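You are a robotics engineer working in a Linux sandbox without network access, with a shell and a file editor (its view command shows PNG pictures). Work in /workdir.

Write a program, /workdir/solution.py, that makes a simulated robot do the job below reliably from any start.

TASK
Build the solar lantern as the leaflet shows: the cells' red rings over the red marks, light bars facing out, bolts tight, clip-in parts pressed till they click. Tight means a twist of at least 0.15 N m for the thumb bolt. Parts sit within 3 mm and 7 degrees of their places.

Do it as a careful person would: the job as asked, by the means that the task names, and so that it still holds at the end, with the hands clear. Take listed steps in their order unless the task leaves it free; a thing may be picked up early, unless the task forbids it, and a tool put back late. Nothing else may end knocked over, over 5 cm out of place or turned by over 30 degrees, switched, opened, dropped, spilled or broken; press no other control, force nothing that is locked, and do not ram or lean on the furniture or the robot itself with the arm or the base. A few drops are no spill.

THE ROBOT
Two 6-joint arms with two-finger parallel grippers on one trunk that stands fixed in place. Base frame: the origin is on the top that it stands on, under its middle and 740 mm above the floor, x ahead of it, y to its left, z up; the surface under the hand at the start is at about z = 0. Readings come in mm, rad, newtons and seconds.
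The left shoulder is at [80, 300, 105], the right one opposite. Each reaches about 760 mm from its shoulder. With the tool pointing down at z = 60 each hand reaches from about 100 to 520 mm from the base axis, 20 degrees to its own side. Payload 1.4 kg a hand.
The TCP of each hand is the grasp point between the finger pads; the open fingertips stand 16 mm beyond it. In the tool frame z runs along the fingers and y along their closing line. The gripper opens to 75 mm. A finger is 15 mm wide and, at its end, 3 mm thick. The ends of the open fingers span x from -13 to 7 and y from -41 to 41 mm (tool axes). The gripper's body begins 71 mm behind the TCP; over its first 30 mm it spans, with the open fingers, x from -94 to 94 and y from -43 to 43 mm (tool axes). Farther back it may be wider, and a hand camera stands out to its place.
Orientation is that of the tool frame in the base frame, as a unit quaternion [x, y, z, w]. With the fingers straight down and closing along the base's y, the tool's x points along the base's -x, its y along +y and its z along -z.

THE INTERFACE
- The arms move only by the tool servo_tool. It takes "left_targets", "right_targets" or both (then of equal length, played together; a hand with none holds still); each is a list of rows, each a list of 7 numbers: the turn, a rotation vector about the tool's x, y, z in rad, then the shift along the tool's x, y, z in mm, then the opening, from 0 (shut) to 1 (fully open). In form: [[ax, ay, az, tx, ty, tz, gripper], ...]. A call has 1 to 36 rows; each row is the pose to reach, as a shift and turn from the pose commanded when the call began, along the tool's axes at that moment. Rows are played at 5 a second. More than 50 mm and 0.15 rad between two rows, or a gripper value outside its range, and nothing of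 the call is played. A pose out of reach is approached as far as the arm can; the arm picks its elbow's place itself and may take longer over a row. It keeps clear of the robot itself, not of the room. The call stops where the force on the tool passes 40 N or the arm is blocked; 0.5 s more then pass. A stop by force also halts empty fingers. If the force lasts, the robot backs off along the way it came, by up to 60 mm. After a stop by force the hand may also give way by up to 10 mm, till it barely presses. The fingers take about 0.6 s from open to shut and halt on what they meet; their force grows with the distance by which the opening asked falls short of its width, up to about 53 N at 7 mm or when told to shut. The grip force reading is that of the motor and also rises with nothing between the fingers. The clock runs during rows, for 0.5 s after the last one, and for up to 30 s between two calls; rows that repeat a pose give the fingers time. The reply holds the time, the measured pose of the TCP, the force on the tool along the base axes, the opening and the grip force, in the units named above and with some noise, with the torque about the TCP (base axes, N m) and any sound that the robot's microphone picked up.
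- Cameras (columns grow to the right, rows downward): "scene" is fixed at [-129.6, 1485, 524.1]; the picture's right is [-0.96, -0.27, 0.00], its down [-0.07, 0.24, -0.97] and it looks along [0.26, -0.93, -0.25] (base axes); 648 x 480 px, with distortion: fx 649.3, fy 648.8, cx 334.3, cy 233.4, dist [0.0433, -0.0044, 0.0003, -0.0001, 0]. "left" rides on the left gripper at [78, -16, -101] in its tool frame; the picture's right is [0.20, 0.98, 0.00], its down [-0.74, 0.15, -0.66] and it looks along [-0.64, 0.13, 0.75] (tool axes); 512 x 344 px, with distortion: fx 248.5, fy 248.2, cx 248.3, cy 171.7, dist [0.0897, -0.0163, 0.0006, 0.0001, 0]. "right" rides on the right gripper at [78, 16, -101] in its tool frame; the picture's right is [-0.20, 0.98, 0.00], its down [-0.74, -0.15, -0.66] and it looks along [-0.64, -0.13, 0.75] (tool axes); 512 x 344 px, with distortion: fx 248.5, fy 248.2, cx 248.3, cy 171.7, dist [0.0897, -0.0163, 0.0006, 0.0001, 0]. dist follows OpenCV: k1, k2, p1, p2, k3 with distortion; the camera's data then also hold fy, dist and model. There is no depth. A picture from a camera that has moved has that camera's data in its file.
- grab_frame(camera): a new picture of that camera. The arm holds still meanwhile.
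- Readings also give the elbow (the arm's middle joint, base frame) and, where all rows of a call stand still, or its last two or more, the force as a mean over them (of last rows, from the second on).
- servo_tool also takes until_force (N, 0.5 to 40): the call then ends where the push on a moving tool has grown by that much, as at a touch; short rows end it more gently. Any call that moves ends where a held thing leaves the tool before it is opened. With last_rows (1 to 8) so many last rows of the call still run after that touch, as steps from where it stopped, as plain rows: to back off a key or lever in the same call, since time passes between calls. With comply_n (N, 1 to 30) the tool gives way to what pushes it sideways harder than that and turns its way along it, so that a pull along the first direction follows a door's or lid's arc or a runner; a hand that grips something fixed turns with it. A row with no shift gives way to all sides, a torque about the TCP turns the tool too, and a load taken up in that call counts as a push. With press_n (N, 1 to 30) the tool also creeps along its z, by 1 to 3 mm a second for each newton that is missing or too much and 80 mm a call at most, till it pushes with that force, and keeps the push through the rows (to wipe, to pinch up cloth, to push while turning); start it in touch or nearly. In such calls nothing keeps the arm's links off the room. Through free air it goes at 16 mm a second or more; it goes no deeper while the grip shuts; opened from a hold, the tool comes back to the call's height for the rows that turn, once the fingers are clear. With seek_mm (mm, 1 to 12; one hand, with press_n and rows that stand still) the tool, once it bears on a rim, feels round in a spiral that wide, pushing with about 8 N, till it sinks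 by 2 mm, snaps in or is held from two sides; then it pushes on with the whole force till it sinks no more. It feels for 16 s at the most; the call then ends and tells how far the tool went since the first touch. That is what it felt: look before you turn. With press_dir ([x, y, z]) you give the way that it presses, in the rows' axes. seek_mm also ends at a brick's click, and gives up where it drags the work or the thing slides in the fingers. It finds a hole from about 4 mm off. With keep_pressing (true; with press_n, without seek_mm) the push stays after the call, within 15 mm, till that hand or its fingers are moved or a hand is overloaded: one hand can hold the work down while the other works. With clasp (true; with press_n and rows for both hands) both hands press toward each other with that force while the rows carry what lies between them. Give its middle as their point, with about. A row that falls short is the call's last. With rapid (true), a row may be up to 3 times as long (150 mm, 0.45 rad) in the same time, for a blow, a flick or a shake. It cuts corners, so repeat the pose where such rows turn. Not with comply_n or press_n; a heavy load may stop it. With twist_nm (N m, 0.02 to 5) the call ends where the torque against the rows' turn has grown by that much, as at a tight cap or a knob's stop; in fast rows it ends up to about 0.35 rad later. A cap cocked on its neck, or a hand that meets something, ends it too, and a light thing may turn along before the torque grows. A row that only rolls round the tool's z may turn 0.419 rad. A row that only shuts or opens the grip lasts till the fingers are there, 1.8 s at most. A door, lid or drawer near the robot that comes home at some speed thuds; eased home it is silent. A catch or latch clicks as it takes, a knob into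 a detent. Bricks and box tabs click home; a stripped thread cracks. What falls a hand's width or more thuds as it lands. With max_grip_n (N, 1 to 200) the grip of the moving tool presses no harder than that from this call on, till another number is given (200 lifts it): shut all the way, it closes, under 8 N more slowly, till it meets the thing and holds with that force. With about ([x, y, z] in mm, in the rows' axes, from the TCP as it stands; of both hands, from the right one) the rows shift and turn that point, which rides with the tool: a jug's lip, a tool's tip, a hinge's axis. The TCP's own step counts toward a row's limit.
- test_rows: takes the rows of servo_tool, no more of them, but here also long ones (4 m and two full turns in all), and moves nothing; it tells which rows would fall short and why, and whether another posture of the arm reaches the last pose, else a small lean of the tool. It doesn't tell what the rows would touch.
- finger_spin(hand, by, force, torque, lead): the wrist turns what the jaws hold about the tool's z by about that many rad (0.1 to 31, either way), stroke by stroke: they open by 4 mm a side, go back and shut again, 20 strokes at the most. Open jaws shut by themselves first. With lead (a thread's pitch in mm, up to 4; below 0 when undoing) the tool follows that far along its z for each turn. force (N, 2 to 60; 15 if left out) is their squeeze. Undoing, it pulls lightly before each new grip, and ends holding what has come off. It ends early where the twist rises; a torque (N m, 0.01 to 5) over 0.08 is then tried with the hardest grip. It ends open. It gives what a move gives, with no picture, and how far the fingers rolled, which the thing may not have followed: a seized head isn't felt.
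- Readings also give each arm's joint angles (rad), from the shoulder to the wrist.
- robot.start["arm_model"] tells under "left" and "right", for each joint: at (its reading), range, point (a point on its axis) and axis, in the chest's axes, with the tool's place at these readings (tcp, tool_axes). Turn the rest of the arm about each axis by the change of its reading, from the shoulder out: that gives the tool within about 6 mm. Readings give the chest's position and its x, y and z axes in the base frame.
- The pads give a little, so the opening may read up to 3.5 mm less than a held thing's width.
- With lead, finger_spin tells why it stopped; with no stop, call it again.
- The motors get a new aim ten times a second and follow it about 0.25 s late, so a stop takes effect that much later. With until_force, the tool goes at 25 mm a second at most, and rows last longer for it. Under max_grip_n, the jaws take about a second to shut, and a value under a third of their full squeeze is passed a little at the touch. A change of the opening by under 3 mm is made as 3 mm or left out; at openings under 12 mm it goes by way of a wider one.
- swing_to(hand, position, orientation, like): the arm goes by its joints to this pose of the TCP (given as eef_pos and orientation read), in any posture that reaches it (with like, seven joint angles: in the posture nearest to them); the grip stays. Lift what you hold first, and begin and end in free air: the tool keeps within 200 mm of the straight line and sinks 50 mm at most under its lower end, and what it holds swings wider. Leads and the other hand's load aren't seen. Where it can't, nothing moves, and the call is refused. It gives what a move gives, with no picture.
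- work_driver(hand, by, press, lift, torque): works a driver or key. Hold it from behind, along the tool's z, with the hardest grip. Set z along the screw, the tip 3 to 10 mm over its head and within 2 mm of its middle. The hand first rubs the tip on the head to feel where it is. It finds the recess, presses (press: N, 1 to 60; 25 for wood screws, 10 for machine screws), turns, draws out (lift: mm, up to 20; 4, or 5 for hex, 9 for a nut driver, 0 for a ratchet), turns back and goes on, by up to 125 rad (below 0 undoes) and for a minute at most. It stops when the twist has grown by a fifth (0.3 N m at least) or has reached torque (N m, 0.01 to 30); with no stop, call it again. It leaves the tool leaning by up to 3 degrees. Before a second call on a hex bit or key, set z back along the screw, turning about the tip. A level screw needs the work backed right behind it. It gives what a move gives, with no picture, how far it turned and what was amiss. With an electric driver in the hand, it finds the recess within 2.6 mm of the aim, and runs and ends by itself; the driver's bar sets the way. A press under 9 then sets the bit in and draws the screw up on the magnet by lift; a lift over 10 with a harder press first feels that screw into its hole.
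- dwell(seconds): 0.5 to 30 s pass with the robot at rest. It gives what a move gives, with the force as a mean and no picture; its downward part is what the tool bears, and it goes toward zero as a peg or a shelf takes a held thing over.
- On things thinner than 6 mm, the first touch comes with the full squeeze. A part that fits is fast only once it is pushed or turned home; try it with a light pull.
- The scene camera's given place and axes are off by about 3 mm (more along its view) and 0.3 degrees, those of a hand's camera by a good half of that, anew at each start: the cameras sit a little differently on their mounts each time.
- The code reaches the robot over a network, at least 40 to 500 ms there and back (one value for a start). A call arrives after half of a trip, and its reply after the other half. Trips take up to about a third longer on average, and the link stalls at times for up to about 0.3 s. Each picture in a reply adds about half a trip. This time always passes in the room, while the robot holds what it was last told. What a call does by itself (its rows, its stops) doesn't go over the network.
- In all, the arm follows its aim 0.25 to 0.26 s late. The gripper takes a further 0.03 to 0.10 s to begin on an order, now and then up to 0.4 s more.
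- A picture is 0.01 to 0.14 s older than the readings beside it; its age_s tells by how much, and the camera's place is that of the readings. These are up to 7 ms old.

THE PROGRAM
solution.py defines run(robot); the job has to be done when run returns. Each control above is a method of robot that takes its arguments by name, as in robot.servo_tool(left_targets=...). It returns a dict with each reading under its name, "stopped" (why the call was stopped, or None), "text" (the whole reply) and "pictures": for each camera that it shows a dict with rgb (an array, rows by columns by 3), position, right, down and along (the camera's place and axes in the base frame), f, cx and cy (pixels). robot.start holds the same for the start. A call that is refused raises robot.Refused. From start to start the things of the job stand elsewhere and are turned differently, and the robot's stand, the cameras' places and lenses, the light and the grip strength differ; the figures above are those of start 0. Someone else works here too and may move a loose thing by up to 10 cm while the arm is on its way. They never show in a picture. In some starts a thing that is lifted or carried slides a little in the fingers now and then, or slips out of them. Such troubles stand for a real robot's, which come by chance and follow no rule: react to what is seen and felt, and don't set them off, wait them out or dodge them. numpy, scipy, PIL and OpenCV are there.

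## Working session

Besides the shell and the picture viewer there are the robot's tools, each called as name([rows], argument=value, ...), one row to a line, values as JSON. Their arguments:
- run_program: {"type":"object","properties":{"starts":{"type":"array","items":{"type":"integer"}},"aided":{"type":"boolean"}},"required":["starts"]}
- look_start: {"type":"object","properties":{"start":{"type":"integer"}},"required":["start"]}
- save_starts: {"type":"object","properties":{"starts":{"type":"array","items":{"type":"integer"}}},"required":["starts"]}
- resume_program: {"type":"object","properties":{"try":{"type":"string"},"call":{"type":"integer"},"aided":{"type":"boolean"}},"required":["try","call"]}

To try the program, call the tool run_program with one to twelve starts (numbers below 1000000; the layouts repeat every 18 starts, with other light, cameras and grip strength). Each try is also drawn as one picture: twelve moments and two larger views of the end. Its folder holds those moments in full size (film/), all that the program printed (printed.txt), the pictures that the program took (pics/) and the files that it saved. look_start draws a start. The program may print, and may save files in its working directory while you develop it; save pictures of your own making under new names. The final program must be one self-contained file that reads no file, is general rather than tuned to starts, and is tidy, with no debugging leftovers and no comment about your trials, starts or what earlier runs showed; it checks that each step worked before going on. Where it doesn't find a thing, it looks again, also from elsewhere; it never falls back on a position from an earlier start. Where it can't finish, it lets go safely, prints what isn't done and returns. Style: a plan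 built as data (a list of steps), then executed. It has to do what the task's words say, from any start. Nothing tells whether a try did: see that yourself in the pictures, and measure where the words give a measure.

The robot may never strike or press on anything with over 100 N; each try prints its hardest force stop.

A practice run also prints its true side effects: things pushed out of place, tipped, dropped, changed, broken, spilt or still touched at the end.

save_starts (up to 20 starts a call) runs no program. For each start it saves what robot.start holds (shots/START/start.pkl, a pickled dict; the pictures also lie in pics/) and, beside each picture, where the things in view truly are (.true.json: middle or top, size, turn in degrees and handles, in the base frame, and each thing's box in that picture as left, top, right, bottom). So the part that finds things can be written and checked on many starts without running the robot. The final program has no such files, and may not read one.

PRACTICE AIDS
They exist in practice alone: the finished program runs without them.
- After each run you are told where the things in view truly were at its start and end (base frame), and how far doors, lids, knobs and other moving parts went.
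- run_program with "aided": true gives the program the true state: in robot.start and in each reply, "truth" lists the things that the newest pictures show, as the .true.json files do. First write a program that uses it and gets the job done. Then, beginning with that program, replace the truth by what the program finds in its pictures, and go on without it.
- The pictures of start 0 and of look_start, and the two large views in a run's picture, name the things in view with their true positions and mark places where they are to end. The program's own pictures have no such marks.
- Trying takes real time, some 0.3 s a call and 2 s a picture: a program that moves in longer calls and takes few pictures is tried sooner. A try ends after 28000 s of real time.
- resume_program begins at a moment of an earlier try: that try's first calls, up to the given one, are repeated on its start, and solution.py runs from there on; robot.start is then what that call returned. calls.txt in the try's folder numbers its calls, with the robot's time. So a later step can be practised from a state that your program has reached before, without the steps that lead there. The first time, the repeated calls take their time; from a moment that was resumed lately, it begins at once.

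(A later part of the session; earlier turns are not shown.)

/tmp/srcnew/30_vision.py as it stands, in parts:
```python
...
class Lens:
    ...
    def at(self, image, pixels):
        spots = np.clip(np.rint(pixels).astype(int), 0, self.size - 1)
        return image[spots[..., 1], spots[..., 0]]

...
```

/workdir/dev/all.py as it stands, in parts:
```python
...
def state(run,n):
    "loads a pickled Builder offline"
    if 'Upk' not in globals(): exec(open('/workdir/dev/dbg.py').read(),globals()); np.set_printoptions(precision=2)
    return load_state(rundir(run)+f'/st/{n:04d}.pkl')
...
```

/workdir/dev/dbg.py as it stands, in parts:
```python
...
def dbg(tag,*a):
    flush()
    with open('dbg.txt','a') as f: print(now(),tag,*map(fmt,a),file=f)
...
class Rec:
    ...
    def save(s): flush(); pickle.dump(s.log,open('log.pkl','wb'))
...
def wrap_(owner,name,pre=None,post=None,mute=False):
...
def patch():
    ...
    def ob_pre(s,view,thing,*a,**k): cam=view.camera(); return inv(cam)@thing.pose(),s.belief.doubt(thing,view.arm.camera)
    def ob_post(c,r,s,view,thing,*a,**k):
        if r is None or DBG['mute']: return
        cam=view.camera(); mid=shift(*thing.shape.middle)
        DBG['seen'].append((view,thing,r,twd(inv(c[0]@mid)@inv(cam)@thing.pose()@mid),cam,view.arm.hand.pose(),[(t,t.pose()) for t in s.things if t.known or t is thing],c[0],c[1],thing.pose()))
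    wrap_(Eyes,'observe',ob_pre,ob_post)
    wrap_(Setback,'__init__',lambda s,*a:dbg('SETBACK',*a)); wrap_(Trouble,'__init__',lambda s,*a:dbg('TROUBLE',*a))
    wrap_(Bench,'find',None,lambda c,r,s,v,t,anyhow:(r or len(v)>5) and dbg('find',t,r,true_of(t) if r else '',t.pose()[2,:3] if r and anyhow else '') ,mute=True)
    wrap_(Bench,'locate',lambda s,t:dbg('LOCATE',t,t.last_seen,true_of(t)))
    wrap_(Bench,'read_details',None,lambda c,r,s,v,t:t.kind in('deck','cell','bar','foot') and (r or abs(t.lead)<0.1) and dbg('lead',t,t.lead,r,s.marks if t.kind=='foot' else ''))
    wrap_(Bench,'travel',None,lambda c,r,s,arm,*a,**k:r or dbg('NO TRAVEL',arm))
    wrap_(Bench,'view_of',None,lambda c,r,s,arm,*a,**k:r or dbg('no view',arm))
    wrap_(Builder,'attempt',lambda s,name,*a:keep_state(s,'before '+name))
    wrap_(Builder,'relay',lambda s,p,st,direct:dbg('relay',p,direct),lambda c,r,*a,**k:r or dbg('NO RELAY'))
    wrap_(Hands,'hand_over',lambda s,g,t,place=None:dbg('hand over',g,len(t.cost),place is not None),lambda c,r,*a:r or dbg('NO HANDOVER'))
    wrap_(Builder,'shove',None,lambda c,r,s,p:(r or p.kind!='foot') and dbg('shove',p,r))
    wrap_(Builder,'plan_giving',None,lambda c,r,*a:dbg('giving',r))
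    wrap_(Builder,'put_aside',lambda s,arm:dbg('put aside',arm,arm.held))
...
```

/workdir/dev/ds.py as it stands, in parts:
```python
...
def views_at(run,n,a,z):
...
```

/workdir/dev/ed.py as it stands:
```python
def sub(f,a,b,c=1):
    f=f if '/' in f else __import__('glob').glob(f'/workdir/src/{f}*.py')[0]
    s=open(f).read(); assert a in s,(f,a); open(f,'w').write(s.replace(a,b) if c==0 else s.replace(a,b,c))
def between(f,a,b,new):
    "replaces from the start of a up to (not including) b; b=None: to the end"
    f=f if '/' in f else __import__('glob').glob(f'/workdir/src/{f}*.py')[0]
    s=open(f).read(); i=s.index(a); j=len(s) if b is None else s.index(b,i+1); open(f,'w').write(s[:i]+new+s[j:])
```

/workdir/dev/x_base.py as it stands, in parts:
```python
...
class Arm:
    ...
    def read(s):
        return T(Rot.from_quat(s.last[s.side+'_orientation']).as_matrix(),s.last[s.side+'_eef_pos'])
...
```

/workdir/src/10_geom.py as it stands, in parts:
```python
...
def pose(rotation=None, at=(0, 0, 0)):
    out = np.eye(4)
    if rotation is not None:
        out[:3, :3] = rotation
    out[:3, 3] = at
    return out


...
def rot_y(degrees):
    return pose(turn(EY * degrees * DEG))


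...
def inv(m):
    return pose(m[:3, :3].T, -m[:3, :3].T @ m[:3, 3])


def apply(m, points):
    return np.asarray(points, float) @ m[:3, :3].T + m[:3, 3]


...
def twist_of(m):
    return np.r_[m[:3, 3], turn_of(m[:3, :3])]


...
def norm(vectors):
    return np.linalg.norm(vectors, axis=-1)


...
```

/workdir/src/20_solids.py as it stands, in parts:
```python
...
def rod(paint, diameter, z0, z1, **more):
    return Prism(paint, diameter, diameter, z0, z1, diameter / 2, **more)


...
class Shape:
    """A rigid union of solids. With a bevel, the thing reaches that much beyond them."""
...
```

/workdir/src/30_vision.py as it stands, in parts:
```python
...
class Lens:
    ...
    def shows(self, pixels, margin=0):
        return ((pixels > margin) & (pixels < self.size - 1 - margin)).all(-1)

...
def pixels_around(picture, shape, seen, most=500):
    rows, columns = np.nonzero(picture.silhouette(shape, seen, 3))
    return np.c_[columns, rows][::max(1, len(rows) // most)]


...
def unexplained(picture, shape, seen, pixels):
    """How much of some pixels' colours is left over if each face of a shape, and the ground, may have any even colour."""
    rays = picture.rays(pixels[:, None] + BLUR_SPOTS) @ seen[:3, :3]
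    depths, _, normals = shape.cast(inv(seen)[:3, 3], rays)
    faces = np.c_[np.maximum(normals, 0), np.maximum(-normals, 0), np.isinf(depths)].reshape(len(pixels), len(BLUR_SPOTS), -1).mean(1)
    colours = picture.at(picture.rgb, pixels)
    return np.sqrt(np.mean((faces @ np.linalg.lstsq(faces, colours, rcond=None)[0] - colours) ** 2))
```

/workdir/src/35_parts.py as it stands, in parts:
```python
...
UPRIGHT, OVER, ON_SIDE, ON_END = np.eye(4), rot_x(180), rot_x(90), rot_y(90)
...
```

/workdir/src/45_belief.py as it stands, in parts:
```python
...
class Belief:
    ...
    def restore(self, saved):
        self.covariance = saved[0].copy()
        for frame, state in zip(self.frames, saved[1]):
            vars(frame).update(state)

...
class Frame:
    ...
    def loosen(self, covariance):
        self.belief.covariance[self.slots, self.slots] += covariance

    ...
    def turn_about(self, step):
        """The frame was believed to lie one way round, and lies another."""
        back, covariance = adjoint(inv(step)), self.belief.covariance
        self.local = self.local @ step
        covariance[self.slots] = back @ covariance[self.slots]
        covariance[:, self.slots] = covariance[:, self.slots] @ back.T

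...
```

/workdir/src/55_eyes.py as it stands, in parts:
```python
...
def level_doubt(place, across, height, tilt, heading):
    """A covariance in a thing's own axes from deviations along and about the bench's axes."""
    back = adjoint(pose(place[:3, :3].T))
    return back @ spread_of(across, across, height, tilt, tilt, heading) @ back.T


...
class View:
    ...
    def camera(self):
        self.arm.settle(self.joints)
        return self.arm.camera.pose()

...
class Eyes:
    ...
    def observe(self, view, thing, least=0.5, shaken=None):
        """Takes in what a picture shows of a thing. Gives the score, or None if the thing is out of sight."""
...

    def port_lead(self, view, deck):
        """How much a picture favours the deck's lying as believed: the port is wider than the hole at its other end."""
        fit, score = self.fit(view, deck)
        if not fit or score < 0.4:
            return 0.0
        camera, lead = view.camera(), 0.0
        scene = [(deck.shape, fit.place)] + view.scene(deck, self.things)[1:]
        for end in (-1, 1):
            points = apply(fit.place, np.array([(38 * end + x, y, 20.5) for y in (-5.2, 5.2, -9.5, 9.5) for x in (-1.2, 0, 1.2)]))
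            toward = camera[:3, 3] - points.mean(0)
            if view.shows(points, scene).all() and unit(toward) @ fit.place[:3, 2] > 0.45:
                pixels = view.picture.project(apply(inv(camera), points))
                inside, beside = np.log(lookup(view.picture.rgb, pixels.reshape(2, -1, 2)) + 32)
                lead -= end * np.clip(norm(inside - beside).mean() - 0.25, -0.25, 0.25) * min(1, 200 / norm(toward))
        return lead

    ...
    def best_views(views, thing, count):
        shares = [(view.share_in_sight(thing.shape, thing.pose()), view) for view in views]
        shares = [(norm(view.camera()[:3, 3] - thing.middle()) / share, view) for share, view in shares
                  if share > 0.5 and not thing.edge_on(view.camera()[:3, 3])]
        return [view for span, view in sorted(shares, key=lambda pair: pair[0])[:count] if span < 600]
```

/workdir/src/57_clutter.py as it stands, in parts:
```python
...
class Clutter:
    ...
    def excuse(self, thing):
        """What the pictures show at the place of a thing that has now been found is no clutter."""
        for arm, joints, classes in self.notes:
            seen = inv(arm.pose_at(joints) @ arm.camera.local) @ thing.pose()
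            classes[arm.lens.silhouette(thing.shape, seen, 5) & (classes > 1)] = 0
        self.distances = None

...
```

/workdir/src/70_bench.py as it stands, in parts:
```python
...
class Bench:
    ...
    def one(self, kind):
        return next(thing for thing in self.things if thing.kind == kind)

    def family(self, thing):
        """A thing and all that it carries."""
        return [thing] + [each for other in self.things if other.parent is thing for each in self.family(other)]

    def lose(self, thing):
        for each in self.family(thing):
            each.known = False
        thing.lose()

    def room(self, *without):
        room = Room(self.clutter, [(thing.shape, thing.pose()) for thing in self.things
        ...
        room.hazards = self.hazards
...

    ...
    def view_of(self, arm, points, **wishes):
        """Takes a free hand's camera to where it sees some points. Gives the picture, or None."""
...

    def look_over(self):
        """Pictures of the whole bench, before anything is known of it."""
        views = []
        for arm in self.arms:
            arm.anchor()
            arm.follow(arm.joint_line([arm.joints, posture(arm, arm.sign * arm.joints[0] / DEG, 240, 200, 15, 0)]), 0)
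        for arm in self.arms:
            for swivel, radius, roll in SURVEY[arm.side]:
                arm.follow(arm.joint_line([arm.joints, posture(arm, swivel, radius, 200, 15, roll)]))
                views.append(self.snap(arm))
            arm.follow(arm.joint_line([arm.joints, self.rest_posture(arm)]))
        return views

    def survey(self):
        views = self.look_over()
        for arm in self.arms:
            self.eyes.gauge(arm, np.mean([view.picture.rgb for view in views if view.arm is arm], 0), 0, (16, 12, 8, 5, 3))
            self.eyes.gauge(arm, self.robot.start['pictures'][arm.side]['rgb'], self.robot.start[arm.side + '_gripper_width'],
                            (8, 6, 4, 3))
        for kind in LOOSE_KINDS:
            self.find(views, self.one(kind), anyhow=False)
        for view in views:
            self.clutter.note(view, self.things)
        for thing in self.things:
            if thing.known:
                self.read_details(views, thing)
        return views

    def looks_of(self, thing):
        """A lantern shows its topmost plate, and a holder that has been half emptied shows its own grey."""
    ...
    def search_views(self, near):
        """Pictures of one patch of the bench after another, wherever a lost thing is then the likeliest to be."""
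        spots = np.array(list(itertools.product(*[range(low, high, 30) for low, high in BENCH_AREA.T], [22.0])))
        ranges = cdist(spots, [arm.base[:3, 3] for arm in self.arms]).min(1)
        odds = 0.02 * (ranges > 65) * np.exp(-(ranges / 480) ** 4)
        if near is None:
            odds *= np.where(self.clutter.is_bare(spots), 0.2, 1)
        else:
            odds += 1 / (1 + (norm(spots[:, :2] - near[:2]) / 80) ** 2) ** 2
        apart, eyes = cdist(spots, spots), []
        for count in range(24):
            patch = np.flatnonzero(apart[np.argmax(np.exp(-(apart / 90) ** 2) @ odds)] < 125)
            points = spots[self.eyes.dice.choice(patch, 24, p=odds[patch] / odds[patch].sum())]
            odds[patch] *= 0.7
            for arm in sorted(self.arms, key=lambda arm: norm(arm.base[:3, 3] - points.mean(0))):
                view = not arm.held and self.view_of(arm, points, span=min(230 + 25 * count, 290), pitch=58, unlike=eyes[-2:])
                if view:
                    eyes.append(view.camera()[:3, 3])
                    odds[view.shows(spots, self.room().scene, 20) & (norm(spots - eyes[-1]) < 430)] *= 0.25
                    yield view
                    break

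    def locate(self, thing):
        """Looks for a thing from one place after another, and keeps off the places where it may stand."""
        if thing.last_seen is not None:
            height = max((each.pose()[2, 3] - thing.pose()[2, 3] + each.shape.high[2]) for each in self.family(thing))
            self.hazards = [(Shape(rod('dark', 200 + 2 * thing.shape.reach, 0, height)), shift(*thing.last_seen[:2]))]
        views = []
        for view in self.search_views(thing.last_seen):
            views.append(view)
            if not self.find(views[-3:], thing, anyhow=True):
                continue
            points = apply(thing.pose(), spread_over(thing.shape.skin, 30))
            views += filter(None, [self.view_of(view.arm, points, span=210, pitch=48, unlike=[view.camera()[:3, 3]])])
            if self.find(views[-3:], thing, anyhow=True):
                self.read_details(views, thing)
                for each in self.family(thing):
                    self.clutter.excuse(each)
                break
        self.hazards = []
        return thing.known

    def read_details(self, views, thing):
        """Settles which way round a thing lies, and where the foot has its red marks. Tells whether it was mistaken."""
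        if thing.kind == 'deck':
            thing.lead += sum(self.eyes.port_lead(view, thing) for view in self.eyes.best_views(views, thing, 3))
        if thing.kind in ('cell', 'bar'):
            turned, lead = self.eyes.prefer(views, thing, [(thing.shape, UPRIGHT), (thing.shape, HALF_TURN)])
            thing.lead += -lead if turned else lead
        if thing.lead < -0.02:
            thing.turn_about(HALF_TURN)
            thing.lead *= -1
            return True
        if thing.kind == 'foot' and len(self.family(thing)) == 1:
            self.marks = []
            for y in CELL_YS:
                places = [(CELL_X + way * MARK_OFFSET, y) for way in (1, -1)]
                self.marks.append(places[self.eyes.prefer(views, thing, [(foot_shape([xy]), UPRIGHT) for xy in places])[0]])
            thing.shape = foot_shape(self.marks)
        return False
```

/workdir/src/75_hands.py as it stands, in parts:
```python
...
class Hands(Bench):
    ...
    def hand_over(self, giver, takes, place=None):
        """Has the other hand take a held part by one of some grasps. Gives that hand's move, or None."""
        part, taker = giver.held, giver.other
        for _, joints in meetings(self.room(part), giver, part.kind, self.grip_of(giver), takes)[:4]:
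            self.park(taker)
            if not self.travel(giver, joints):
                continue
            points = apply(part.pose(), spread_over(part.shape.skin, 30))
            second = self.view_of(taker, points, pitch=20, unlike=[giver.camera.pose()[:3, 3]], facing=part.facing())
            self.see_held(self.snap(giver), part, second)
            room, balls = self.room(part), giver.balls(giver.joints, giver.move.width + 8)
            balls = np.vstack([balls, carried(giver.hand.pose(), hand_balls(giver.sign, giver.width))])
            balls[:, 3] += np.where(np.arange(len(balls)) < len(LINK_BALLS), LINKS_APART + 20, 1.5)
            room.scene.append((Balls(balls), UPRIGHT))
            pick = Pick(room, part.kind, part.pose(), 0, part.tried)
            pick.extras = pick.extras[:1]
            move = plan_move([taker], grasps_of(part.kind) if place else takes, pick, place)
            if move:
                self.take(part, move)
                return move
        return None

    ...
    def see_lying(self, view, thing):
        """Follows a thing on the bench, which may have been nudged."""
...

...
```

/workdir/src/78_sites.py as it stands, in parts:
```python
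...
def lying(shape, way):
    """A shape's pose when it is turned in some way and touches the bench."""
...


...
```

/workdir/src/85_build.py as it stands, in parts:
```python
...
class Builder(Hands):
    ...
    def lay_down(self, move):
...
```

```bash
cd /workdir; cat src/83_fitting.py
```

```text
# ---------------------------------------------------------------- fitting a held part

SEARCH = [0.55 * np.sqrt(k) * np.array([np.cos(2.4 * k), np.sin(2.4 * k)]) for k in range(15)]
LET_GO = spread_of(0.7, 0.7, 3, 2, 2, 2)
FELT_KINDS = ('stopper', 'knob')  # too small for the hand's own camera to tell how far out they sit


class Fitting:
    """A held part on its way into its seat. Heights are those of the part over its seat."""

    def __init__(self, builder, step, move):
        self.builder, self.step, self.move = builder, step, move
        self.arm, self.part = move.arm, move.arm.held
        self.heard = len(builder.sounds)
        self.twin = nearest_twin(step.kind, builder.goal(step), move.place.tool @ self.part.local)
        self.host = builder.placed[step.host][0]
        self.seat = inv(self.host.pose()) @ self.goal()
        self.askew = 0.0
        self.eyes = builder.begun[step.name].eyes if step.name in builder.begun else []  # where the other hand looked from
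        self.aloft = move.place.extra > step.clip + 4  # the fingers have no room to lead the part all the way

    def goal(self):
        return self.builder.goal(self.step) @ self.twin

    def tool(self, height, aside=(0, 0)):
        return shift(*aside, height) @ self.goal() @ rot_z(self.askew) @ inv(self.part.local)

    def offset(self):
        return self.part.pose()[:3, 3] - self.goal()[:3, 3]

    def clicked(self):
        return self.step.clip > 0 and self.builder.sounds[self.heard:][-1:] == ['snap']

    def doubt(self):
        """How unsure the place of the part over its seat is, sideways, in mm."""
        rows = self.part.pose()[:2, :3]
        doubt = self.builder.belief.doubt(self.part, self.host)[:3, :3]
        return np.sqrt(np.linalg.eigvalsh(rows @ doubt @ rows.T)[-1])

    def sight(self, helper):
        """Looks at the part and at the lantern with both hands' cameras."""
        builder, arm, part = self.builder, self.arm, self.part
        view = builder.snap(arm)
        for each in (view, helper) if helper else (view,):
            builder.see_lantern(each, self.step)
        builder.see_held(view, part, helper)
        slid = twist_of(part.local @ arm.hold)
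        if builder.read_details([view, helper or view], part) or norm(slid[:3]) > 5 or abs(slid[4]) > 8 * DEG:
            self.withdraw()
            raise Setback(f'the {part.kind} does not lie in the fingers as planned')

    def withdraw(self):
        self.arm.slide_to(raised(self.arm.hand.pose(), max(self.step.entry + 12 - self.offset()[2], 1)), 5)

    def sight_anew(self):
        """Like sight, with the other hand's camera at a place unlike its last ones."""
        part, helper = self.part, self.arm.other
        end = spread_over(part.shape.skin[part.shape.skin[:, 2] < part.shape.low[2] + 50], 20)
        points = np.vstack([apply(part.pose(), end), apply(raised(self.goal(), self.step.entry - 10), end)])
        unlike = self.eyes[-2:] or [self.arm.camera.pose()[:3, 3]]
        view = self.builder.view_of(helper, points, pitch=30, unlike=unlike, facing=part.facing())
        self.eyes.append(helper.camera.pose()[:3, 3])
        self.sight(view)

    def approach(self):
        builder, arm, entry = self.builder, self.arm, self.step.entry
        if not builder.travel(arm, arm.joints_for(self.tool(entry + 12))):
            raise Setback('no way to the lantern')
        for _ in range(3):
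            self.sight_anew()
            if self.doubt() < 0.8:
                break
        arm.slide_to(self.tool(entry + 4), 4)
        self.sight(builder.snap(arm.other))

    def lower(self, aside, lowest):
        """Lets the part down in short strokes till it bears on something. Gives its height there."""
        height = self.offset()[2]
        while True:
            self.arm.slide_to(self.tool(max(height - 8.5, lowest - (3.5 if self.aloft else 5)), aside), 2.2, free=False)
            before, height = height, self.offset()[2]
            if height <= lowest or height > before - 5:
                return height

    def learn_height(self, height):
        """The part bears on the rim of its seat at a believed height, which tells how it sits in the fingers."""
        part, miss = self.part, self.step.entry - height
        up, ray = part.pose()[2, :3], unit(apply(inv(part.pose()), self.arm.camera.pose()[:3, 3]))
        part.loosen(block_diag(miss ** 2 * np.outer(ray, ray), np.zeros((3, 3))))
        self.builder.belief.learn(part, self.host, inv(self.host.pose()) @ raised(part.pose(), miss),
                                  block_diag(np.outer(up, up) / 0.7 ** 2, np.zeros((3, 3))))

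    def feel(self):
        """Sets the part on the rim beside its seat."""
        entry, aside = self.step.entry, 4.5 * self.builder.foot.pose()[:2, 1]
        self.arm.slide_to(self.tool(entry + 5, aside), 3)
        height = self.lower(aside, entry - 6)
        if abs(height - entry) < 5:
            self.learn_height(height)
        self.arm.slide_to(raised(self.arm.hand.pose(), 5), 3)

    def astray(self):
        """A bar can go down outside its slot without meeting anything."""
        return self.step.kind == 'bar' and self.offset() @ self.part.facing() > 1.3

    def insert(self):
        """Tries one spot after another, wherever the part catches, till it is down as far as it goes without force."""
        step, arm = self.step, self.arm
        lowest = max(self.move.place.extra, step.clip)
        lowest += np.clip((step.entry - lowest) / 2, 1.5, 4 if step.clip or self.aloft else 2.5)
        caught, drift = step.entry, np.zeros(2)
        if step.kind in FELT_KINDS:
            self.feel()
        for count, spot in enumerate(SEARCH):
            aside = spot - np.clip(drift, -2, 2)
            if LOOKS[step.kind].turns and count > 1:
                self.askew = (-1) ** count * 0.2 * norm(spot) / norm(self.part.shape.high[:2]) / DEG
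            arm.slide_to(self.tool(caught + 2.5, aside), 3)
            if count % 4 == 3:
                self.sight_anew()
            arm.home_on(self.tool(caught + 2.5, aside), 0.6, 1)
            caught = self.lower(aside, lowest)
            drift = 0.6 * drift + 0.2 * (self.offset()[:2] - aside)
            if self.astray():
                caught = step.entry
            elif caught <= max(lowest, 1.15 * step.drop) or self.clicked():
                return
            elif step.kind in ('bar', 'bolt') and count == 0 and 2.6 < abs(caught - step.entry) < 6.5:
                self.learn_height(caught)
                caught = self.offset()[2]
        self.withdraw()
        raise Setback(f'the {step.kind} does not go in')

    def hover(self):
        """Where the fingers cannot lead a part into its seat, they hold it over it, just clear of touching."""
        height, aside = self.lower((0, 0), 0) + 1.5, np.zeros(2)
        self.arm.slide_to(self.tool(height + 1), 2)
        self.sight(self.builder.snap(self.arm.other))
        for count in range(24):
            if norm(self.offset()[:2]) < 0.45 + 0.025 * count and -1 < self.offset()[2] - height < 2:
                break
            self.arm.slide_to(self.tool(height + 5, aside), 3)
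            self.arm.slide_to(self.tool(height + 0.3, aside), 2, free=False)
            aside -= 0.35 * self.offset()[:2]

    def release(self):
        builder, step, arm, part, move = self.builder, self.step, self.arm, self.part, self.move
        if step.press and move.place.extra <= 0.7 * step.clip:
            for force in (step.press, step.press + 6) if step.clip else (step.press,):
                if not self.clicked():
                    builder.push(arm, force, apply(part.local, part.shape.low * EZ))
        part.put(self.host, self.seat, LET_GO)
        builder.let_go(arm, move.place.opening, move.back)

    def inspect(self, afresh):
        """Looks at the part where it should sit, from elsewhere too if need be. Tells whether it was seen."""
        builder, part = self.builder, self.part
        arms = [self.arm, self.arm.other]
        eyes, scores = [arm.camera.pose()[:3, 3] for arm in arms if afresh], [0]
        for count, arm in enumerate(2 * arms):
            points = apply(part.pose(), spread_over(part.shape.skin, 30))
            stay = count < 2 and not afresh
            view = builder.snap(arm) if stay else builder.view_of(arm, points, pitch=35, unlike=eyes, facing=part.facing())
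            if view:
                eyes.append(view.camera()[:3, 3])
                try:
                    builder.see_lantern(view, self.step)
                    scores.append(builder.eyes.observe(view, part, 0.38) or 0)
                except Setback:
                    builder.recover()
            if count and max(scores) > 0.5:
                break
        return max(scores) > (0.48 if self.step.kind == 'bar' else 0.38) and self.offset()[2] > -4

    def misfit(self):
        """How far the part is beside its seat, and how high over it at the most."""
        shifts = apply(self.part.pose(), self.part.shape.skin) - apply(self.goal(), self.part.shape.skin)
        return norm(self.offset()[:2]), max(self.offset()[2], 0.7 * shifts[:, 2].max())

    def secure(self):
        """Presses the part till it clicks or sits. If two looks show it askew, it has to be taken up again."""
        builder, step, part = self.builder, self.step, self.part
        pokes, doubted = 0, False
        while not self.clicked():
            seen = self.inspect(doubted)
            beside, over = self.misfit()
            if seen and beside < 2.8 and over < 2.4 and not step.clip:
                return
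            if seen and step.press and pokes < 3 and beside < (2.1 if step.clip else 4) - 0.5 * pokes:
                builder.poke(apply(part.pose(), part.shape.high * EZ), step.press + 4 * pokes)
                part.loosen(LET_GO)
                pokes += 1
            elif not doubted:
                part.put(self.host, self.seat, 2 * LET_GO)
                doubted = True
            elif seen:
                raise Setback(f'the {part.kind} does not sit right')
            else:
                builder.lose(part)
                raise Setback(f'the {part.kind} is not in its place')
        part.put(self.host, self.seat, IN_SEAT)

    def came_home(self):
        """Whether the part has been found in its seat after a setback."""
        return self.part.known and self.part.parent is self.host and self.misfit()[0] < 2

    def finish(self):
        self.secure()
        self.part.built = True
        self.builder.placed[self.step.name] = self.part, self.builder.seat_of(self.step) @ self.twin

    def run(self):
        self.approach()
        self.part.homes.append((self.host, self.seat))
        self.hover() if self.move.place.extra > self.step.entry else self.insert()
        self.release()
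        self.finish()
```

```bash
cd /workdir; python3 - <<'EOF'
exec(open('dev/ed.py').read())
sub('55','''    def port_lead(self''','''    def reconsider(self, views, thing, turns):
        """Tries a thing on the bench in some other turns about its middle. Tells whether one fits the pictures better."""
        views, before, middle, trials = self.best_views(views, thing, 3), self.belief.save(), thing.middle(), []
        around = Shape(rod('dark', 1.8 * thing.shape.reach, -3, thing.shape.reach + 3, x=middle[0], y=middle[1]))
        patches = [pixels_around(view.picture, around, inv(view.camera()), 3000) for view in views]
        for number, way in enumerate([UPRIGHT, *turns]):
            place = lying(thing.shape, pose((thing.pose() @ way)[:3, :3]))
            place[:2, 3] = (middle - apply(place, thing.shape.middle))[:2]
            thing.turn_about(inv(thing.pose()) @ place)
            thing.loosen(level_doubt(place, 3, 0.3, 0.5, 4))
            error = 0.15 * (number > 0)
            for view, pixels in zip(views, patches):
                self.observe(view, thing, 0.3)
                error += np.log(unexplained(view.picture, thing.shape, inv(view.camera()) @ thing.pose(), pixels))
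            trials.append((error, number, self.belief.save()))
            self.belief.restore(before)
        _, number, belief = min(trials)
        self.belief.restore(belief if number else before)
        return number > 0

    def port_lead(self''')
sub('30','''    rays = picture.rays(pixels[:, None] + BLUR_SPOTS) @ seen[:3, :3]
''','''    pixels = pixels[~picture.at(picture.hidden, pixels)]
    rays = picture.rays(pixels[:, None] + BLUR_SPOTS) @ seen[:3, :3]
''')
sub('70','''            if thing.known:
                self.read_details(views, thing)
        return views
''','''            if thing.known:
                self.examine(thing, views)
''')
sub('70','''                self.read_details(views, thing)
                for each in self.family(thing):
                    self.clutter.excuse(each)
''','''                for each in self.family(thing):
                    self.clutter.excuse(each)
                self.examine(thing, views)
''')
sub('70','''            for arm in sorted(self.arms, key=lambda arm: norm(arm.base[:3, 3] - points.mean(0))):
                view = not arm.held and self.view_of(arm, points, span=min(230 + 25 * count, 290), pitch=58, unlike=eyes[-2:])
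                if view:
                    eyes.append(view.camera()[:3, 3])
                    odds[view.shows(spots, self.room().scene, 20) & (norm(spots - eyes[-1]) < 430)] *= 0.25
                    yield view
                    break
''','''            for view in self.nearest_view(points, span=min(230 + 25 * count, 290), pitch=58, unlike=eyes[-2:]):
                eyes.append(view.camera()[:3, 3])
                odds[view.shows(spots, self.room().scene, 20) & (norm(spots - eyes[-1]) < 430)] *= 0.25
                yield view
''')
sub('70','''    def look_over(self):''','''    def nearest_view(self, points, **wishes):
        """Like view_of, with the nearest free hand that can do it. Gives a list of one picture or none."""
        for arm in sorted(self.arms, key=lambda arm: norm(arm.base[:3, 3] - points.mean(0))):
            view = not arm.held and self.view_of(arm, points, **wishes)
            if view:
                return [view]
        return []

    def look_over(self):''')
sub('70','''            views += filter(None, [self.view_of(view.arm, points, span=210, pitch=48, unlike=[view.camera()[:3, 3]])])
''','''            views += self.nearest_view(points, span=210, pitch=48, unlike=[view.camera()[:3, 3]])
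''')
sub('70','''    def read_details(self, views, thing):
        """Settles which way round a thing lies, and where the foot has its red marks. Tells whether it was mistaken."""
''','''    def examine(self, thing, views):
        """Reads the details of a thing. The stopper shows how it lies only from near and from its end."""
        if thing.kind == 'stopper' and not thing.parent:
            views = views + self.nearest_view(apply(thing.pose(), thing.shape.skin), span=160, facing=thing.pose()[:3, 1])
        if views:
            self.read_details(views, thing)

    def read_details(self, views, thing):
        """Settles which way round a thing lies, and where the foot has its red marks. Tells whether it was mistaken."""
        if thing.kind == 'stopper' and not thing.parent:
            return self.eyes.reconsider(views, thing, [rot_y(roll) for roll in (90, 180, 270)])
''')
sub('85','''                if move:
                    return self.lay_down(move)
''','''                if move:
                    self.lay_down(move)
                    return self.examine(part, [])
''')
sub('dev/dbg.py',"t.kind in('deck','cell','bar','foot') and (r or abs(t.lead)<0.1)","(r or t.kind in('deck','cell','bar','foot') and abs(t.lead)<0.1)")
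sub('dev/dbg.py',"    wrap_(Bench,'locate'","    wrap_(Eyes,'reconsider',mute=True)\n    wrap_(Bench,'locate'")
EOF
cat > /tmp/st3.py <<'EOF'
exec(open('/workdir/dev/ds.py').read())
import re
for d in sorted(glob.glob('/workdir/runs/03[05]_start*'))[int(sys.argv[1])::2]:
    run=d[-11:-8]+':'+d[-2:]
    L=open(d+'/dbg.txt').read().split('\n')
    st=[int(l.split()[0]) for l in L if 'STATE before port stopper' in l][0]
    n=[int(L[i+1].split()[0]) for i,l in enumerate(L) if ' take stopper' in l][0]
    b,V=views_at(run,st,n,n); s=b.one('stopper'); out=[]
    if s.parent: continue
    b.see_lying(V[0],s); P=s.pose(); sv=b.belief.save()
    for roll in (0,90,180,270):
        b.belief.restore(sv); t0=time.time()
        place=lying(s.shape,pose((P@rot_y(roll))[:3,:3])); place[:2,3]=(s.middle()-apply(place,s.shape.middle))[:2]; s.turn_about(inv(P)@place)
        r=b.read_details(V,s); out.append((r,int(round(np.degrees(norm(twist_of(inv(P)@s.pose())[3:]))/90))))
    print(run,out,round(time.time()-t0,2),flush=True)
EOF
(python3 /tmp/st3.py 0 & python3 /tmp/st3.py 1; wait)
```

```text
030:37 [(False, 0), (True, 0), (True, 0), (True, 0)] 0.26
030:36 [(False, 0), (True, 0), (True, 0), (True, 0)] 0.27
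030:40 [(False, 0), (True, 0), (True, 0), (True, 0)] 0.32
030:39 [(False, 0), (True, 0), (True, 0), (True, 0)] 0.26
030:47 [(False, 0), (False, 1), (False, 2), (False, 1)] 0.26
030:42 [(False, 0), (True, 0), (True, 0), (True, 0)] 0.25
030:53 [(False, 0), (True, 0), (True, 0), (True, 0)] 0.23
030:50 [(False, 0), (True, 0), (True, 0), (True, 0)] 0.25
035:41 [(False, 0), (True, 0), (True, 0), (True, 0)] 0.24
035:38 [(False, 0), (True, 0), (True, 0), (True, 0)] 0.25
035:44 [(False, 0), (True, 0), (True, 0), (True, 0)] 0.2
035:43 [(False, 0), (True, 0), (True, 0), (True, 0)] 0.23
035:46 [(False, 0), (True, 0), (True, 0), (True, 0)] 0.34
035:45 [(True, 2), (True, 2), (False, 2), (True, 2)] 0.24
035:49 [(False, 0), (True, 0), (True, 0), (True, 0)] 0.24
035:48 [(False, 0), (True, 0), (True, 0), (True, 0)] 0.23
```

```bash
cd /workdir; sed -n 378,402p runs/035_start49/dbg.txt | cut -c1-180; echo; sed -n 380,450p runs/035_start38/dbg.txt | cut -c1-180
```

```text
745 see l panel 0.76
745 held w 42.7 no truth
749 see l roof 0.82 [-0.2 2.2 0.5 0.1 -0.1 -0.5]; panel 0.69
748 see r foot 0.67 [1.  1.4 -0.7 0. -0.  0.2]; deck 0.74; roof 0.61; panel 0.63
752 see l roof 0.81 [-0.1 -1.3 0.6 0. -0.1 -0.1]; panel 0.64
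751 see r foot 0.69 [0.8 1.  0. -0. -0.  0.1]; deck 0.73; roof 0.59; panel 0.56
753 peck [0 0] -> [-1.2 -0.1 1.5 0.1 0.7 0.3] lowest 0.00
756 see l roof 0.76 [-0.2 -0.9 0.1 0. -0.1 -0.2]; panel 0.75
755 see r foot 0.72; deck 0.74; roof 0.58; panel 0.60
760 release [0.2 0.  4.  0.1 -0.  0. ]
764 see l roof 0.83 [0.1 -1.7 0.  0.1 -0.1 0.3]; panel 0.87 [-0.6 1.3 -0.7 0.5 -0.5 0.5]
765 see r foot 0.68 [0.6 0.9 0. -0. -0. -0.3]; deck 0.73; roof 0.67; panel 0.72 [0.8 -0.1 1.5 0.7 -0.3 -0.1]
765 misfit [1.24 1.09]  no truth
765 poke 22
772 push 22 [-0.8 -0.2 -0.3]
775 see r deck 0.73 [1. -1.1 -0.4 -0.1 0.  0. ]; roof 0.80; panel 0.83
775 misfit [1.52 1.09]  no truth
775 poke 26
782 push 26 [-0.7 0.3 -0.5]
785 see r deck 0.73 [-1.2 -0.3 0.2 -0.1 -0. -0.2]; roof 0.75; panel 0.83
785 misfit [1.65 1.16]  no truth
787 see l foot 0.53 [1.  0.4 0.1 0. -0. -0.2]; deck 0.77; roof 0.73; panel 0.87 [0.5 0.4 2.6 0.4 -0.2 -0.3]
789 see r deck 0.62 [0.1 -0.9 0.5 0. -0.  0.5]; roof 0.57; panel 0.67 [0.1 1.7 -1.4 0.7 0.4 0.2]
789 misfit [2.08 1.38]  no truth
789 SETBACK the panel does not sit right

728 see l roof 0.75 [0.5 1.9 1.  0. -0.1 -0.4]; panel 0.67
727 see r foot 0.78 [-1.4 0.7 0.3 0.1 0.1 0.2]; deck 0.75; roof 0.67; panel 0.62 [1. -0.3 0.7 0.5 0.1 0. ]
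731 see l roof 0.71 [0.4 -1.  0.3 -0. -0.1 -0.1]; panel 0.68
730 see r foot 0.68; deck 0.75; roof 0.65; panel 0.70
732 peck [0 0] -> [-1.  0.1 4.6 -0.4 1.  0.1] lowest 0.00
735 see l roof 0.70 [0.3 -1.5 -0.  0. -0.  0.1]; panel 0.72
734 see r foot 0.69 [0.3 -1.  0.  0. -0.  0. ]; deck 0.75; roof 0.62; panel 0.65
739 release [0.2 -0.3 6.7 0.1 0.3 -0.2]
743 see l roof 0.83 [0.3 -1.9 0.1 0. -0.  0.3]; panel 0.81 [-0.8 1.6 0.6 2.7 -0.1 -0.9]
744 see r foot 0.65 [0.3 -1.2 0.  0. -0.  0. ]; deck 0.79; roof 0.70; panel 0.71
744 misfit [1.59 1.24]  no truth
744 poke 22
752 push 22 [-0.6 1. -0.9]
754 see l foot 0.42; deck 0.77 [1.5 0.6 -0.1 0.2 -0. -0.9]; roof 0.71; panel 0.78 [1. -0.1 -0.1 0.5 0.5 -0.5]
755 see r foot 0.76; deck 0.77; roof 0.69; panel 0.78
755 misfit [1.29 1.39]  no truth
755 poke 26
763 push 26 [-0.9 1.6 -0.9]
765 see l foot 0.35; deck 0.75; roof 0.72; panel 0.84
766 see r foot 0.77; deck 0.75; roof 0.69; panel 0.74
766 misfit [1.37 1.26]  no truth
768 see l foot 0.42; deck 0.69 [-0.2 1.4 -0.3 -0.  0.1 0.8]; roof 0.68; panel 0.81 [0.9 1.2 1.8 4.1 -0.4 -2.4]
770 see r foot 0.48; deck 0.73; roof 0.71; panel 0.83 [-0.4 0.5 -0.6 -1.5 0.7 1.1]
770 misfit [1.79 1.72]  no truth
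770 SETBACK the panel does not sit right
770 STATE before solar panel t=1592 cpu=298 mb=385
770 misfit [1.79 1.72]  no truth
771 see l foot 0.49; deck 0.68; roof 0.75; panel 0.80
772 see r foot 0.44; deck 0.74; roof 0.73; panel 0.85
772 misfit [1.98 1.71]  no truth
772 poke 22
780 push 22 [0.2 1.8 -0.6]
782 see l foot 0.00; deck 0.82; roof 0.70; panel 0.84
783 see r foot 0.52; deck 0.70; roof 0.70; panel 0.82
783 misfit [1.71 1.41]  no truth
785 see l foot 0.39; deck 0.70 [-0.  1.1 0.1 -0.1 0.  0.5]; roof 0.69; panel 0.77 [0.5 2.  1.3 2. -0.2 -1.1]
787 see r foot 0.76 [2.9 0.4 0.3 0. -0.2 -0.6]; deck 0.74; roof 0.77; panel 0.81
787 misfit [1.93 1.67]  no truth
787 SETBACK the panel does not sit right
787 STATE before solar panel t=1616 cpu=302 mb=385
787 take panel left c10.3 w66 | lean 22 x0 o75 c2.5 | lean 24 x5 o75 c4.0 no truth
790 see l panel 0.78 [1.  1. -0.9 0.  0. -0.1]
797 see l panel 0.86 [0. -4.2 -0.5 -2.2 -0.1 0.8]
797 held w 64.8 no truth
801 see l roof 0.49; panel 0.81
800 see r foot 0.63 [-2.4 -1.  0.3 -0.  0.1 0.4]; deck 0.73 [0.8 0.4 -0.2 0.1 -0.1 0. ]; roof 0.54; panel 0.68 [0.2 -0.2 1.2 4.2 0.3 -0.6]
802 SETBACK the panel does not lie in the fingers as planned
802 STATE before solar panel t=1635 cpu=305 mb=385
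806 see l roof 0.53; panel 0.81
805 see r foot 0.60; deck 0.58; roof 0.58
809 see l roof 0.68; panel 0.74
808 see r foot 0.51; deck 0.61; roof 0.54
810 peck [0 0] -> [-0.1 -0.8 2.2 -0.2 0.1 -0. ] lowest 0.00
813 see l roof 0.61; panel 0.69
812 see r foot 0.61; deck 0.58; roof 0.61
825 release [-0. -0.4 4.8 -0.3 0.1 0.1]
829 see l roof 0.60; panel 0.88
830 see r foot 0.63; deck 0.59; roof 0.58
830 misfit [0.58 0.31]  no truth
830 poke 22
835 # heard: snap
836 push 22 [-0.6 0.8 -1.3]
837 STATE before handle t=1683 cpu=309 mb=385
837 take handle right c7.4 w10 | lean 18 x0 o28 c1.2 | lean 90 x0 o22 c2.8 no truth
840 see r handle 0.43 [-2.1 1.7 -0.4 0.  0.  0. ]
847 see r handle 0.59
847 held w 8.0 no truth
852 see r foot 0.44; deck 0.63 [1.2 -0.1 0.1 0.1 -0.1 -0. ]; roof 0.61 [0.6 0.1 0.8 0.3 -0.1 0.7]; handle 0.44
851 see l foot 0.33; deck 0.69; roof 0.70; handle 0.70
855 see r foot 0.20; deck 0.68 [1.  0.8 0.1 0.1 -0.  0.3]; roof 0.62; handle 0.39
854 see l foot 0.22; deck 0.71 [-1.9 0.2 0.3 -0.1 0.1 0.3]; roof 0.66; handle 0.73
```

```bash
cd /workdir; cat > /tmp/p1.py <<'EOF'
exec(open('/workdir/dev/ds.py').read())
import re
for d in sorted(glob.glob('/workdir/runs/03[05]_start*')+glob.glob('/workdir/runs/027_start*')):
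    run=d[-11:-8]+':'+d[-2:]
    L=open(d+'/dbg.txt').read().split('\n')
    i=[i for i,l in enumerate(L) if ' take panel' in l]
    if not i: continue
    L=L[i[0]:]; j=[j for j,l in enumerate(L) if 'before handle' in l]; L=L[:j[0]] if j else L
    print(run,[l.split('misfit')[1][:13] for l in L if 'misfit' in l][:1],sum(' poke' in l for l in L),sum('SETB' in l for l in L),[l.split('release')[1] for l in L if 'release' in l][:1], [l.split('panel')[1][5:] for l in L[[k for k,l in enumerate(L) if 'release' in l][0]:] if 'panel' in l and ' see ' in l][:1] if any('release' in l for l in L) else '')
    rel=[k for k,l in enumerate(L) if 'release' in l]
    if rel:
        for l in L[:rel[0]][-7:]:
            if ' see ' in l: print('      ',l[:150])
EOF
python3 /tmp/p1.py | cut -c1-170 | head -120
```

```text
027:21 [' [0.40 1.22] '] 1 0 [' [-0.7 -0.8 9. -0.2 -0. -0.2]'] [' [-0.2 -0.4 1.1 -1.4 0.3 -1.4]']
       870 see l roof 0.79 [1.2 0.8 -0.  0.1 0. -0. ]; panel 0.69
       869 see r foot 0.72 [-0.1 -1.8 0.3 -0.1 0.1 1. ]; deck 0.75; roof 0.64; panel 0.41 [-0.3 1.  2.1 0. -1.6 -0.4]
       873 see l roof 0.88; panel 0.73
       872 see r foot 0.78; deck 0.74; roof 0.60; panel 0.38
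       877 see l roof 0.86; panel 0.70
       876 see r deck 0.74; roof 0.60; panel 0.36
027:22 [' [0.34 1.14] '] 1 0 [' [0.2 -0.7 5.1 -0.1 -0.1 -0.2]'] ['']
       925 see l roof 0.83; panel 0.70
       924 see r foot 0.71 [0.2 0.8 0.5 0.1 -0.  0. ]; deck 0.67; roof 0.65; panel 0.68 [0.5 -0.3 0.9 0.  0. -0.1]
       928 see l roof 0.78; panel 0.70
       927 see r foot 0.75; deck 0.66; roof 0.61; panel 0.67
       932 see l roof 0.83; panel 0.71
       931 see r foot 0.70; deck 0.66; roof 0.60; panel 0.64
027:24 [' [0.39 0.57] '] 1 0 [' [0. -0.5 5.2 0.1 -0.1 0. ]'] [' [0.9 0.3 -0.3 -0.3 0.2 0.2]']
       979 see l roof 0.73 [1. -0.2 0.4 -0. -0.1 0.2]; panel 0.74
       978 see r foot 0.73 [-1.6 -0.4 0.4 -0.  0.1 -0.2]; deck 0.74; roof 0.61; panel 0.69 [-1.8 0.  1.2 -0.3 -0.1 0. ]
       982 see l roof 0.77; panel 0.75
       981 see r foot 0.73; deck 0.72; roof 0.65; panel 0.58
       986 see l roof 0.77 [-0.1 -1.9 -0.2 -0.1 0.  0.1]; panel 0.75
       985 see r foot 0.60 [-0.7 -0.8 0. -0.1 0.  0.2]; deck 0.72; roof 0.64; panel 0.59
027:26 [' [3.03 1.77] '] 0 2 [' [0.7 -0.1 6.5 0. -0.1 0.3]'] [' [0.4 3.2 1.5 2.1 0.3 0.5]']
       963 see l roof 0.76 [-0.2 0.9 0.3 0.1 -0.1 -0.6]; panel 0.71
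       962 see r foot 0.55 [-1.2 -0.5 -0.  0.1 0.1 0.1]; deck 0.72; roof 0.55; panel 0.72 [-1.2 0.3 0.9 -0.2 -0.2 0. ]
       966 see l roof 0.72 [-0.9 -2.2 0.1 0.2 -0. -0.1]; panel 0.79
       965 see r foot 0.57 [-1.2 -1.2 0.  0.  0.1 0.3]; deck 0.69; roof 0.50; panel 0.71
       970 see l roof 0.77 [-0.2 -1.3 0. -0.  0.1 -0.2]; panel 0.72
       969 see r foot 0.71 [-0.7 -0.9 0.  0.1 0.  0.3]; deck 0.72; roof 0.54; panel 0.74
027:29 [' [0.46 0.90] '] 1 0 [' [-0.4 0.1 4.9 -0.  0. -0.3]'] [' [-0.4 0.  0.7 1.3 0.8 1.1]']
       875 see l roof 0.80; panel 0.76
       874 see r foot 0.75 [-1.6 0.5 0.8 0.1 0.2 0. ]; deck 0.58; roof 0.54; panel 0.65
       878 see l roof 0.78 [-1.2 -0.2 0.3 0.  0. -0.2]; panel 0.75
       877 see r foot 0.77 [-1.1 -0.3 0.1 0.1 0.1 0.1]; deck 0.58; roof 0.57; panel 0.62
       882 see l roof 0.81; panel 0.78
       881 see r foot 0.74; deck 0.60; roof 0.56; panel 0.65
027:32 [' [0.38 1.29] '] 1 0 [' [0.  0.1 5.  0.2 0. -0.1]'] [' [-0.6 -0.4 1.6 -0.5 0.5 -0.1]']
       903 see l roof 0.81 [0.6 -0.6 0.4 0. -0.1 -0. ]; panel 0.69
       902 see r foot 0.78; deck 0.73; roof 0.69; panel 0.72 [-0.6 0.5 0.9 0.1 -0.6 0.4]
       906 see l roof 0.80 [-0.6 -1.9 0.1 0. -0.  0.3]; panel 0.77
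       905 see r foot 0.69 [-0.7 -1.2 0. -0.1 0. -0.5]; deck 0.74; roof 0.69; panel 0.64
       910 see l roof 0.83 [-0.4 -1.2 0.1 -0. -0.  0.1]; panel 0.76
       909 see r foot 0.70 [-0.5 -1. -0. -0.1 0. -0.4]; deck 0.75; roof 0.73; panel 0.60
027:35 [' [0.44 0.83] '] 1 0 [' [0.1 0.3 5.3 0.3 -0.2 -0.4]'] [' [-0.1 0.5 -2.9 -0.5 -0.9 -0.2]']
       1033 see r roof 0.71 [0.6 -0.4 1. -0. -0.2 -0.5]; panel 0.64
       1032 see l foot 0.66 [-1.7 1.9 0.1 0.1 0.2 1.3]; deck 0.75; roof 0.61; panel 0.72 [1.1 0.4 1. -0.2 0.4 -0.1]
       1036 see r roof 0.67 [-0.4 -0.8 -0.3 -0.  0.1 -0.5]; panel 0.62
       1035 see l foot 0.71 [0.8 0.5 -0.  0. -0.  0.7]; deck 0.72; roof 0.61; panel 0.69
       1040 see r roof 0.68; panel 0.62
       1039 see l deck 0.71 [0.9 -0.6 0. -0.1 0. -0.1]; roof 0.59; panel 0.76
030:36 [' [0.69 0.47] '] 1 0 [' [0.4 -0.4 4.1 -0.2 0.  0.2]'] ['']
       713 see l roof 0.80; panel 0.78
       712 see r foot 0.70; deck 0.71; roof 0.63; panel 0.66 [1. -0.4 0.8 -0.4 0.1 0.1]
       716 see l roof 0.75 [-0.2 -1.7 0.2 0. -0.  0.2]; panel 0.76
       715 see r foot 0.64 [0.5 1.  0.  0. -0. -0.2]; deck 0.71; roof 0.60; panel 0.75
       720 see l roof 0.71 [-0.8 -1.5 0.2 -0.1 -0.  0.1]; panel 0.70
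       719 see r foot 0.60 [0.8 1.2 0.  0. -0. -0.1]; deck 0.69; roof 0.59; panel 0.70
030:37 [' [0.51 0.40] '] 2 0 [' [0.2 0.4 5.  0.2 -0.2 -0.1]'] ['']
       756 see l roof 0.81 [0.6 0.5 0.8 -0.1 -0.3 0. ]; panel 0.75
       755 see r foot 0.79 [1.7 -0.7 0.1 -0.1 -0.1 0.2]; deck 0.69; roof 0.67; panel 0.67 [2.5 -0.3 1.8 0.1 0.2 0.1]
       759 see l roof 0.79; panel 0.73
       758 see r foot 0.67; deck 0.72; roof 0.70; panel 0.69
       763 see l roof 0.76 [-0.2 -1.8 0.1 -0. -0.1 -0.1]; panel 0.71
       762 see r foot 0.62 [0.2 1.3 0.  0. -0.  0.2]; deck 0.71; roof 0.70; panel 0.69
030:39 [' [0.24 0.81] '] 1 0 [' [-0.1 -0.4 6.3 0.  0.1 -0.1]'] [' [-0.3 -0.4 1. -0.5 0.5 -0.2]']
       762 see l roof 0.82 [0.3 1.  1.  0.1 -0.3 -0.5]; panel 0.74
       761 see r foot 0.80 [-1.4 -0.9 -0.1 0.  0.1 0.3]; deck 0.73 [0.9 -0.3 0.3 0.  0. -0.1]; roof 0.61; panel 0.78 [-2.3 -0.  1.9 -0.5 0.4 -0.2]
       765 see l roof 0.81; panel 0.74
       764 see r foot 0.84; deck 0.74; roof 0.60; panel 0.84
       769 see l roof 0.82; panel 0.74
       768 see r foot 0.83; deck 0.74; roof 0.62; panel 0.82
030:40 [' [0.82 1.09] '] 1 0 [' [0.2 -0.1 3.9 -0.1 0.1 0.1]'] [' [0.4 0.4 1.4 -0. -0.6 0. ]']
       774 see l roof 0.80 [0.2 1.  0.3 -0. -0.2 -0.4]; panel 0.73
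       773 see r foot 0.66; deck 0.78; roof 0.70; panel 0.71
       777 see l roof 0.76 [0.3 -0.6 0.6 -0.3 -0.2 0.1]; panel 0.68
       776 see r foot 0.63; deck 0.73; roof 0.70; panel 0.72
       781 see l roof 0.78 [-0.4 -1.8 -0.  0. -0.  0.1]; panel 0.72
       780 see r foot 0.56 [-0.8 -1.3 0. -0.  0.  0. ]; deck 0.72; roof 0.70; panel 0.70
030:42 [' [0.46 1.18] '] 1 0 [' [-0.1 0.3 4.4 0.1 0.1 -0.1]'] ['']
       743 see l roof 0.84 [1.2 1.  0.8 0. -0.2 -0.3]; panel 0.69
       742 see r foot 0.74; deck 0.74; roof 0.70; panel 0.69 [-1.6 1.  1.  0.2 0.  0.2]
       746 see l roof 0.76 [0.3 -1.6 0.3 -0.3 -0.1 -0. ]; panel 0.76
       745 see r foot 0.73; deck 0.74 [0.7 -0.6 -0.  0. -0.1 -0.3]; roof 0.71; panel 0.71
       750 see l roof 0.79; panel 0.70
       749 see r foot 0.74; deck 0.79; roof 0.68; panel 0.73
030:50 [' [0.12 0.46] '] 1 0 [' [-0.4 -0.3 7.5 0.1 -0.6 0.4]'] [' [0.9 -0. -0.8 -1.2 0.3 -0. ]']
       811 see l roof 0.80 [-0.6 -0.8 1.1 -0.  0.1 -0.1]; panel 0.67
       810 see r foot 0.69 [-1. -0.1 -0.4 -0.  0.1 0.2]; deck 0.76 [-0.  0.3 1. -0.1 -0.1 0. ]; roof 0.74; panel 0.70 [-1.3 0.9 1.4 -0.3 -0.6 0.3]
       814 see l roof 0.80 [-0.5 1.1 0.2 0.1 0.1 -0.1]; panel 0.73
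       813 see r foot 0.62; deck 0.77; roof 0.76; panel 0.58
       818 see l roof 0.84 [-0.  1.4 0.  0.  0.  0.1]; panel 0.70
       817 see r foot 0.59 [-0.3 1.  0.  0.  0. -0. ]; deck 0.79; roof 0.74; panel 0.58
030:53 [' [0.76 1.53] '] 1 0 [' [-0.2 0.2 4.4 -0.2 0.2 -0. ]'] [' [0.7 -0.4 1.6 0.2 -0.4 -0.3]']
       718 see r roof 0.68 [-0.4 -1.4 1.  0.  0.3 0. ]; panel 0.62
       717 see l foot 0.69 [-1.8 0.9 0.5 -0.  0.1 0.1]; deck 0.77; roof 0.64; panel 0.72 [1.4 0.3 1.1 -0.6 0.2 0.2]
       721 see r roof 0.70 [-0.6 -1.  0. -0.  0.1 0.1]; panel 0.58
       720 see l foot 0.66; deck 0.76; roof 0.66; panel 0.76
       725 see r roof 0.72 [-0.7 0.7 -0.  0.1 0.1 0.2]; panel 0.57
       724 see l foot 0.72; deck 0.77; roof 0.69; panel 0.74
035:38 [' [1.59 1.24] '] 4 3 [' [0.2 -0.3 6.7 0.1 0.3 -0.2]'] [' [-0.8 1.6 0.6 2.7 -0.1 -0.9]']
       728 see l roof 0.75 [0.5 1.9 1.  0. -0.1 -0.4]; panel 0.67
       727 see r foot 0.78 [-1.4 0.7 0.3 0.1 0.1 0.2]; deck 0.75; roof 0.67; panel 0.62 [1. -0.3 0.7 0.5 0.1 0. ]
       731 see l roof 0.71 [0.4 -1.  0.3 -0. -0.1 -0.1]; panel 0.68
       730 see r foot 0.68; deck 0.75; roof 0.65; panel 0.70
       735 see l roof 0.70 [0.3 -1.5 -0.  0. -0.  0.1]; panel 0.72
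       734 see r foot 0.69 [0.3 -1.  0.  0. -0.  0. ]; deck 0.75; roof 0.62; panel 0.65
035:41 [' [1.20 1.29] '] 1 0 [' [-0.4 0.  6.8 0.2 -0.2 0.1]'] [' [-1.1 0.8 -1.2 -0.5 -0.4 0.5]']
       722 see l roof 0.75 [-0.3 0.4 0.8 -0. -0.1 -0.6]; panel 0.56
       721 see r foot 0.60; deck 0.58; roof 0.59; panel 0.44 [-0.7 -0.4 1.6 0.7 0.3 0.4]
       725 see l roof 0.73 [1.6 0.9 -0.3 -0.1 -0.2 -0.3]; panel 0.53
       724 see r foot 0.53 [-1.3 -0.2 0.1 -0.  0.  0.4]; deck 0.58; roof 0.62; panel 0.43
       729 see l roof 0.72 [1.  0.2 -0.2 -0. -0.1 -0.1]; panel 0.68
       728 see r foot 0.60; deck 0.60; roof 0.62; panel 0.38
035:43 [' [0.46 0.65] '] 1 0 [' [-0. -0.1 6.9 0.2 0. -0. ]'] [' [-1.2 -0.4 1.4 -0.  0.6 0.2]']
       754 see l roof 0.79; panel 0.76
       753 see r foot 0.57 [-0.5 0.1 1.3 0.1 0.1 0.5]; deck 0.57; roof 0.57; panel 0.67 [-1.  0.2 0.9 -0.4 -0.4 -0.1]
       757 see l roof 0.81 [-0.4 -1.1 0.2 -0. -0.2 -0.2]; panel 0.75
       756 see r foot 0.59 [-1.1 -0.9 0.1 0.  0.  0.2]; deck 0.59; roof 0.58; panel 0.67
       761 see l roof 0.79 [-0.6 -0.8 0.1 -0. -0.1 -0.2]; panel 0.74
       760 see r foot 0.61 [-0.7 -0.8 0.  0.  0.  0.2]; deck 0.58; roof 0.56; panel 0.63
035:44 [' [0.11 0.60] '] 1 0 [' [-0.7 -0.1 6. -0.1 0.1 -0.1]'] [' [1.2 0. -1.3 -1.5 1.1 -0.5]']
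```

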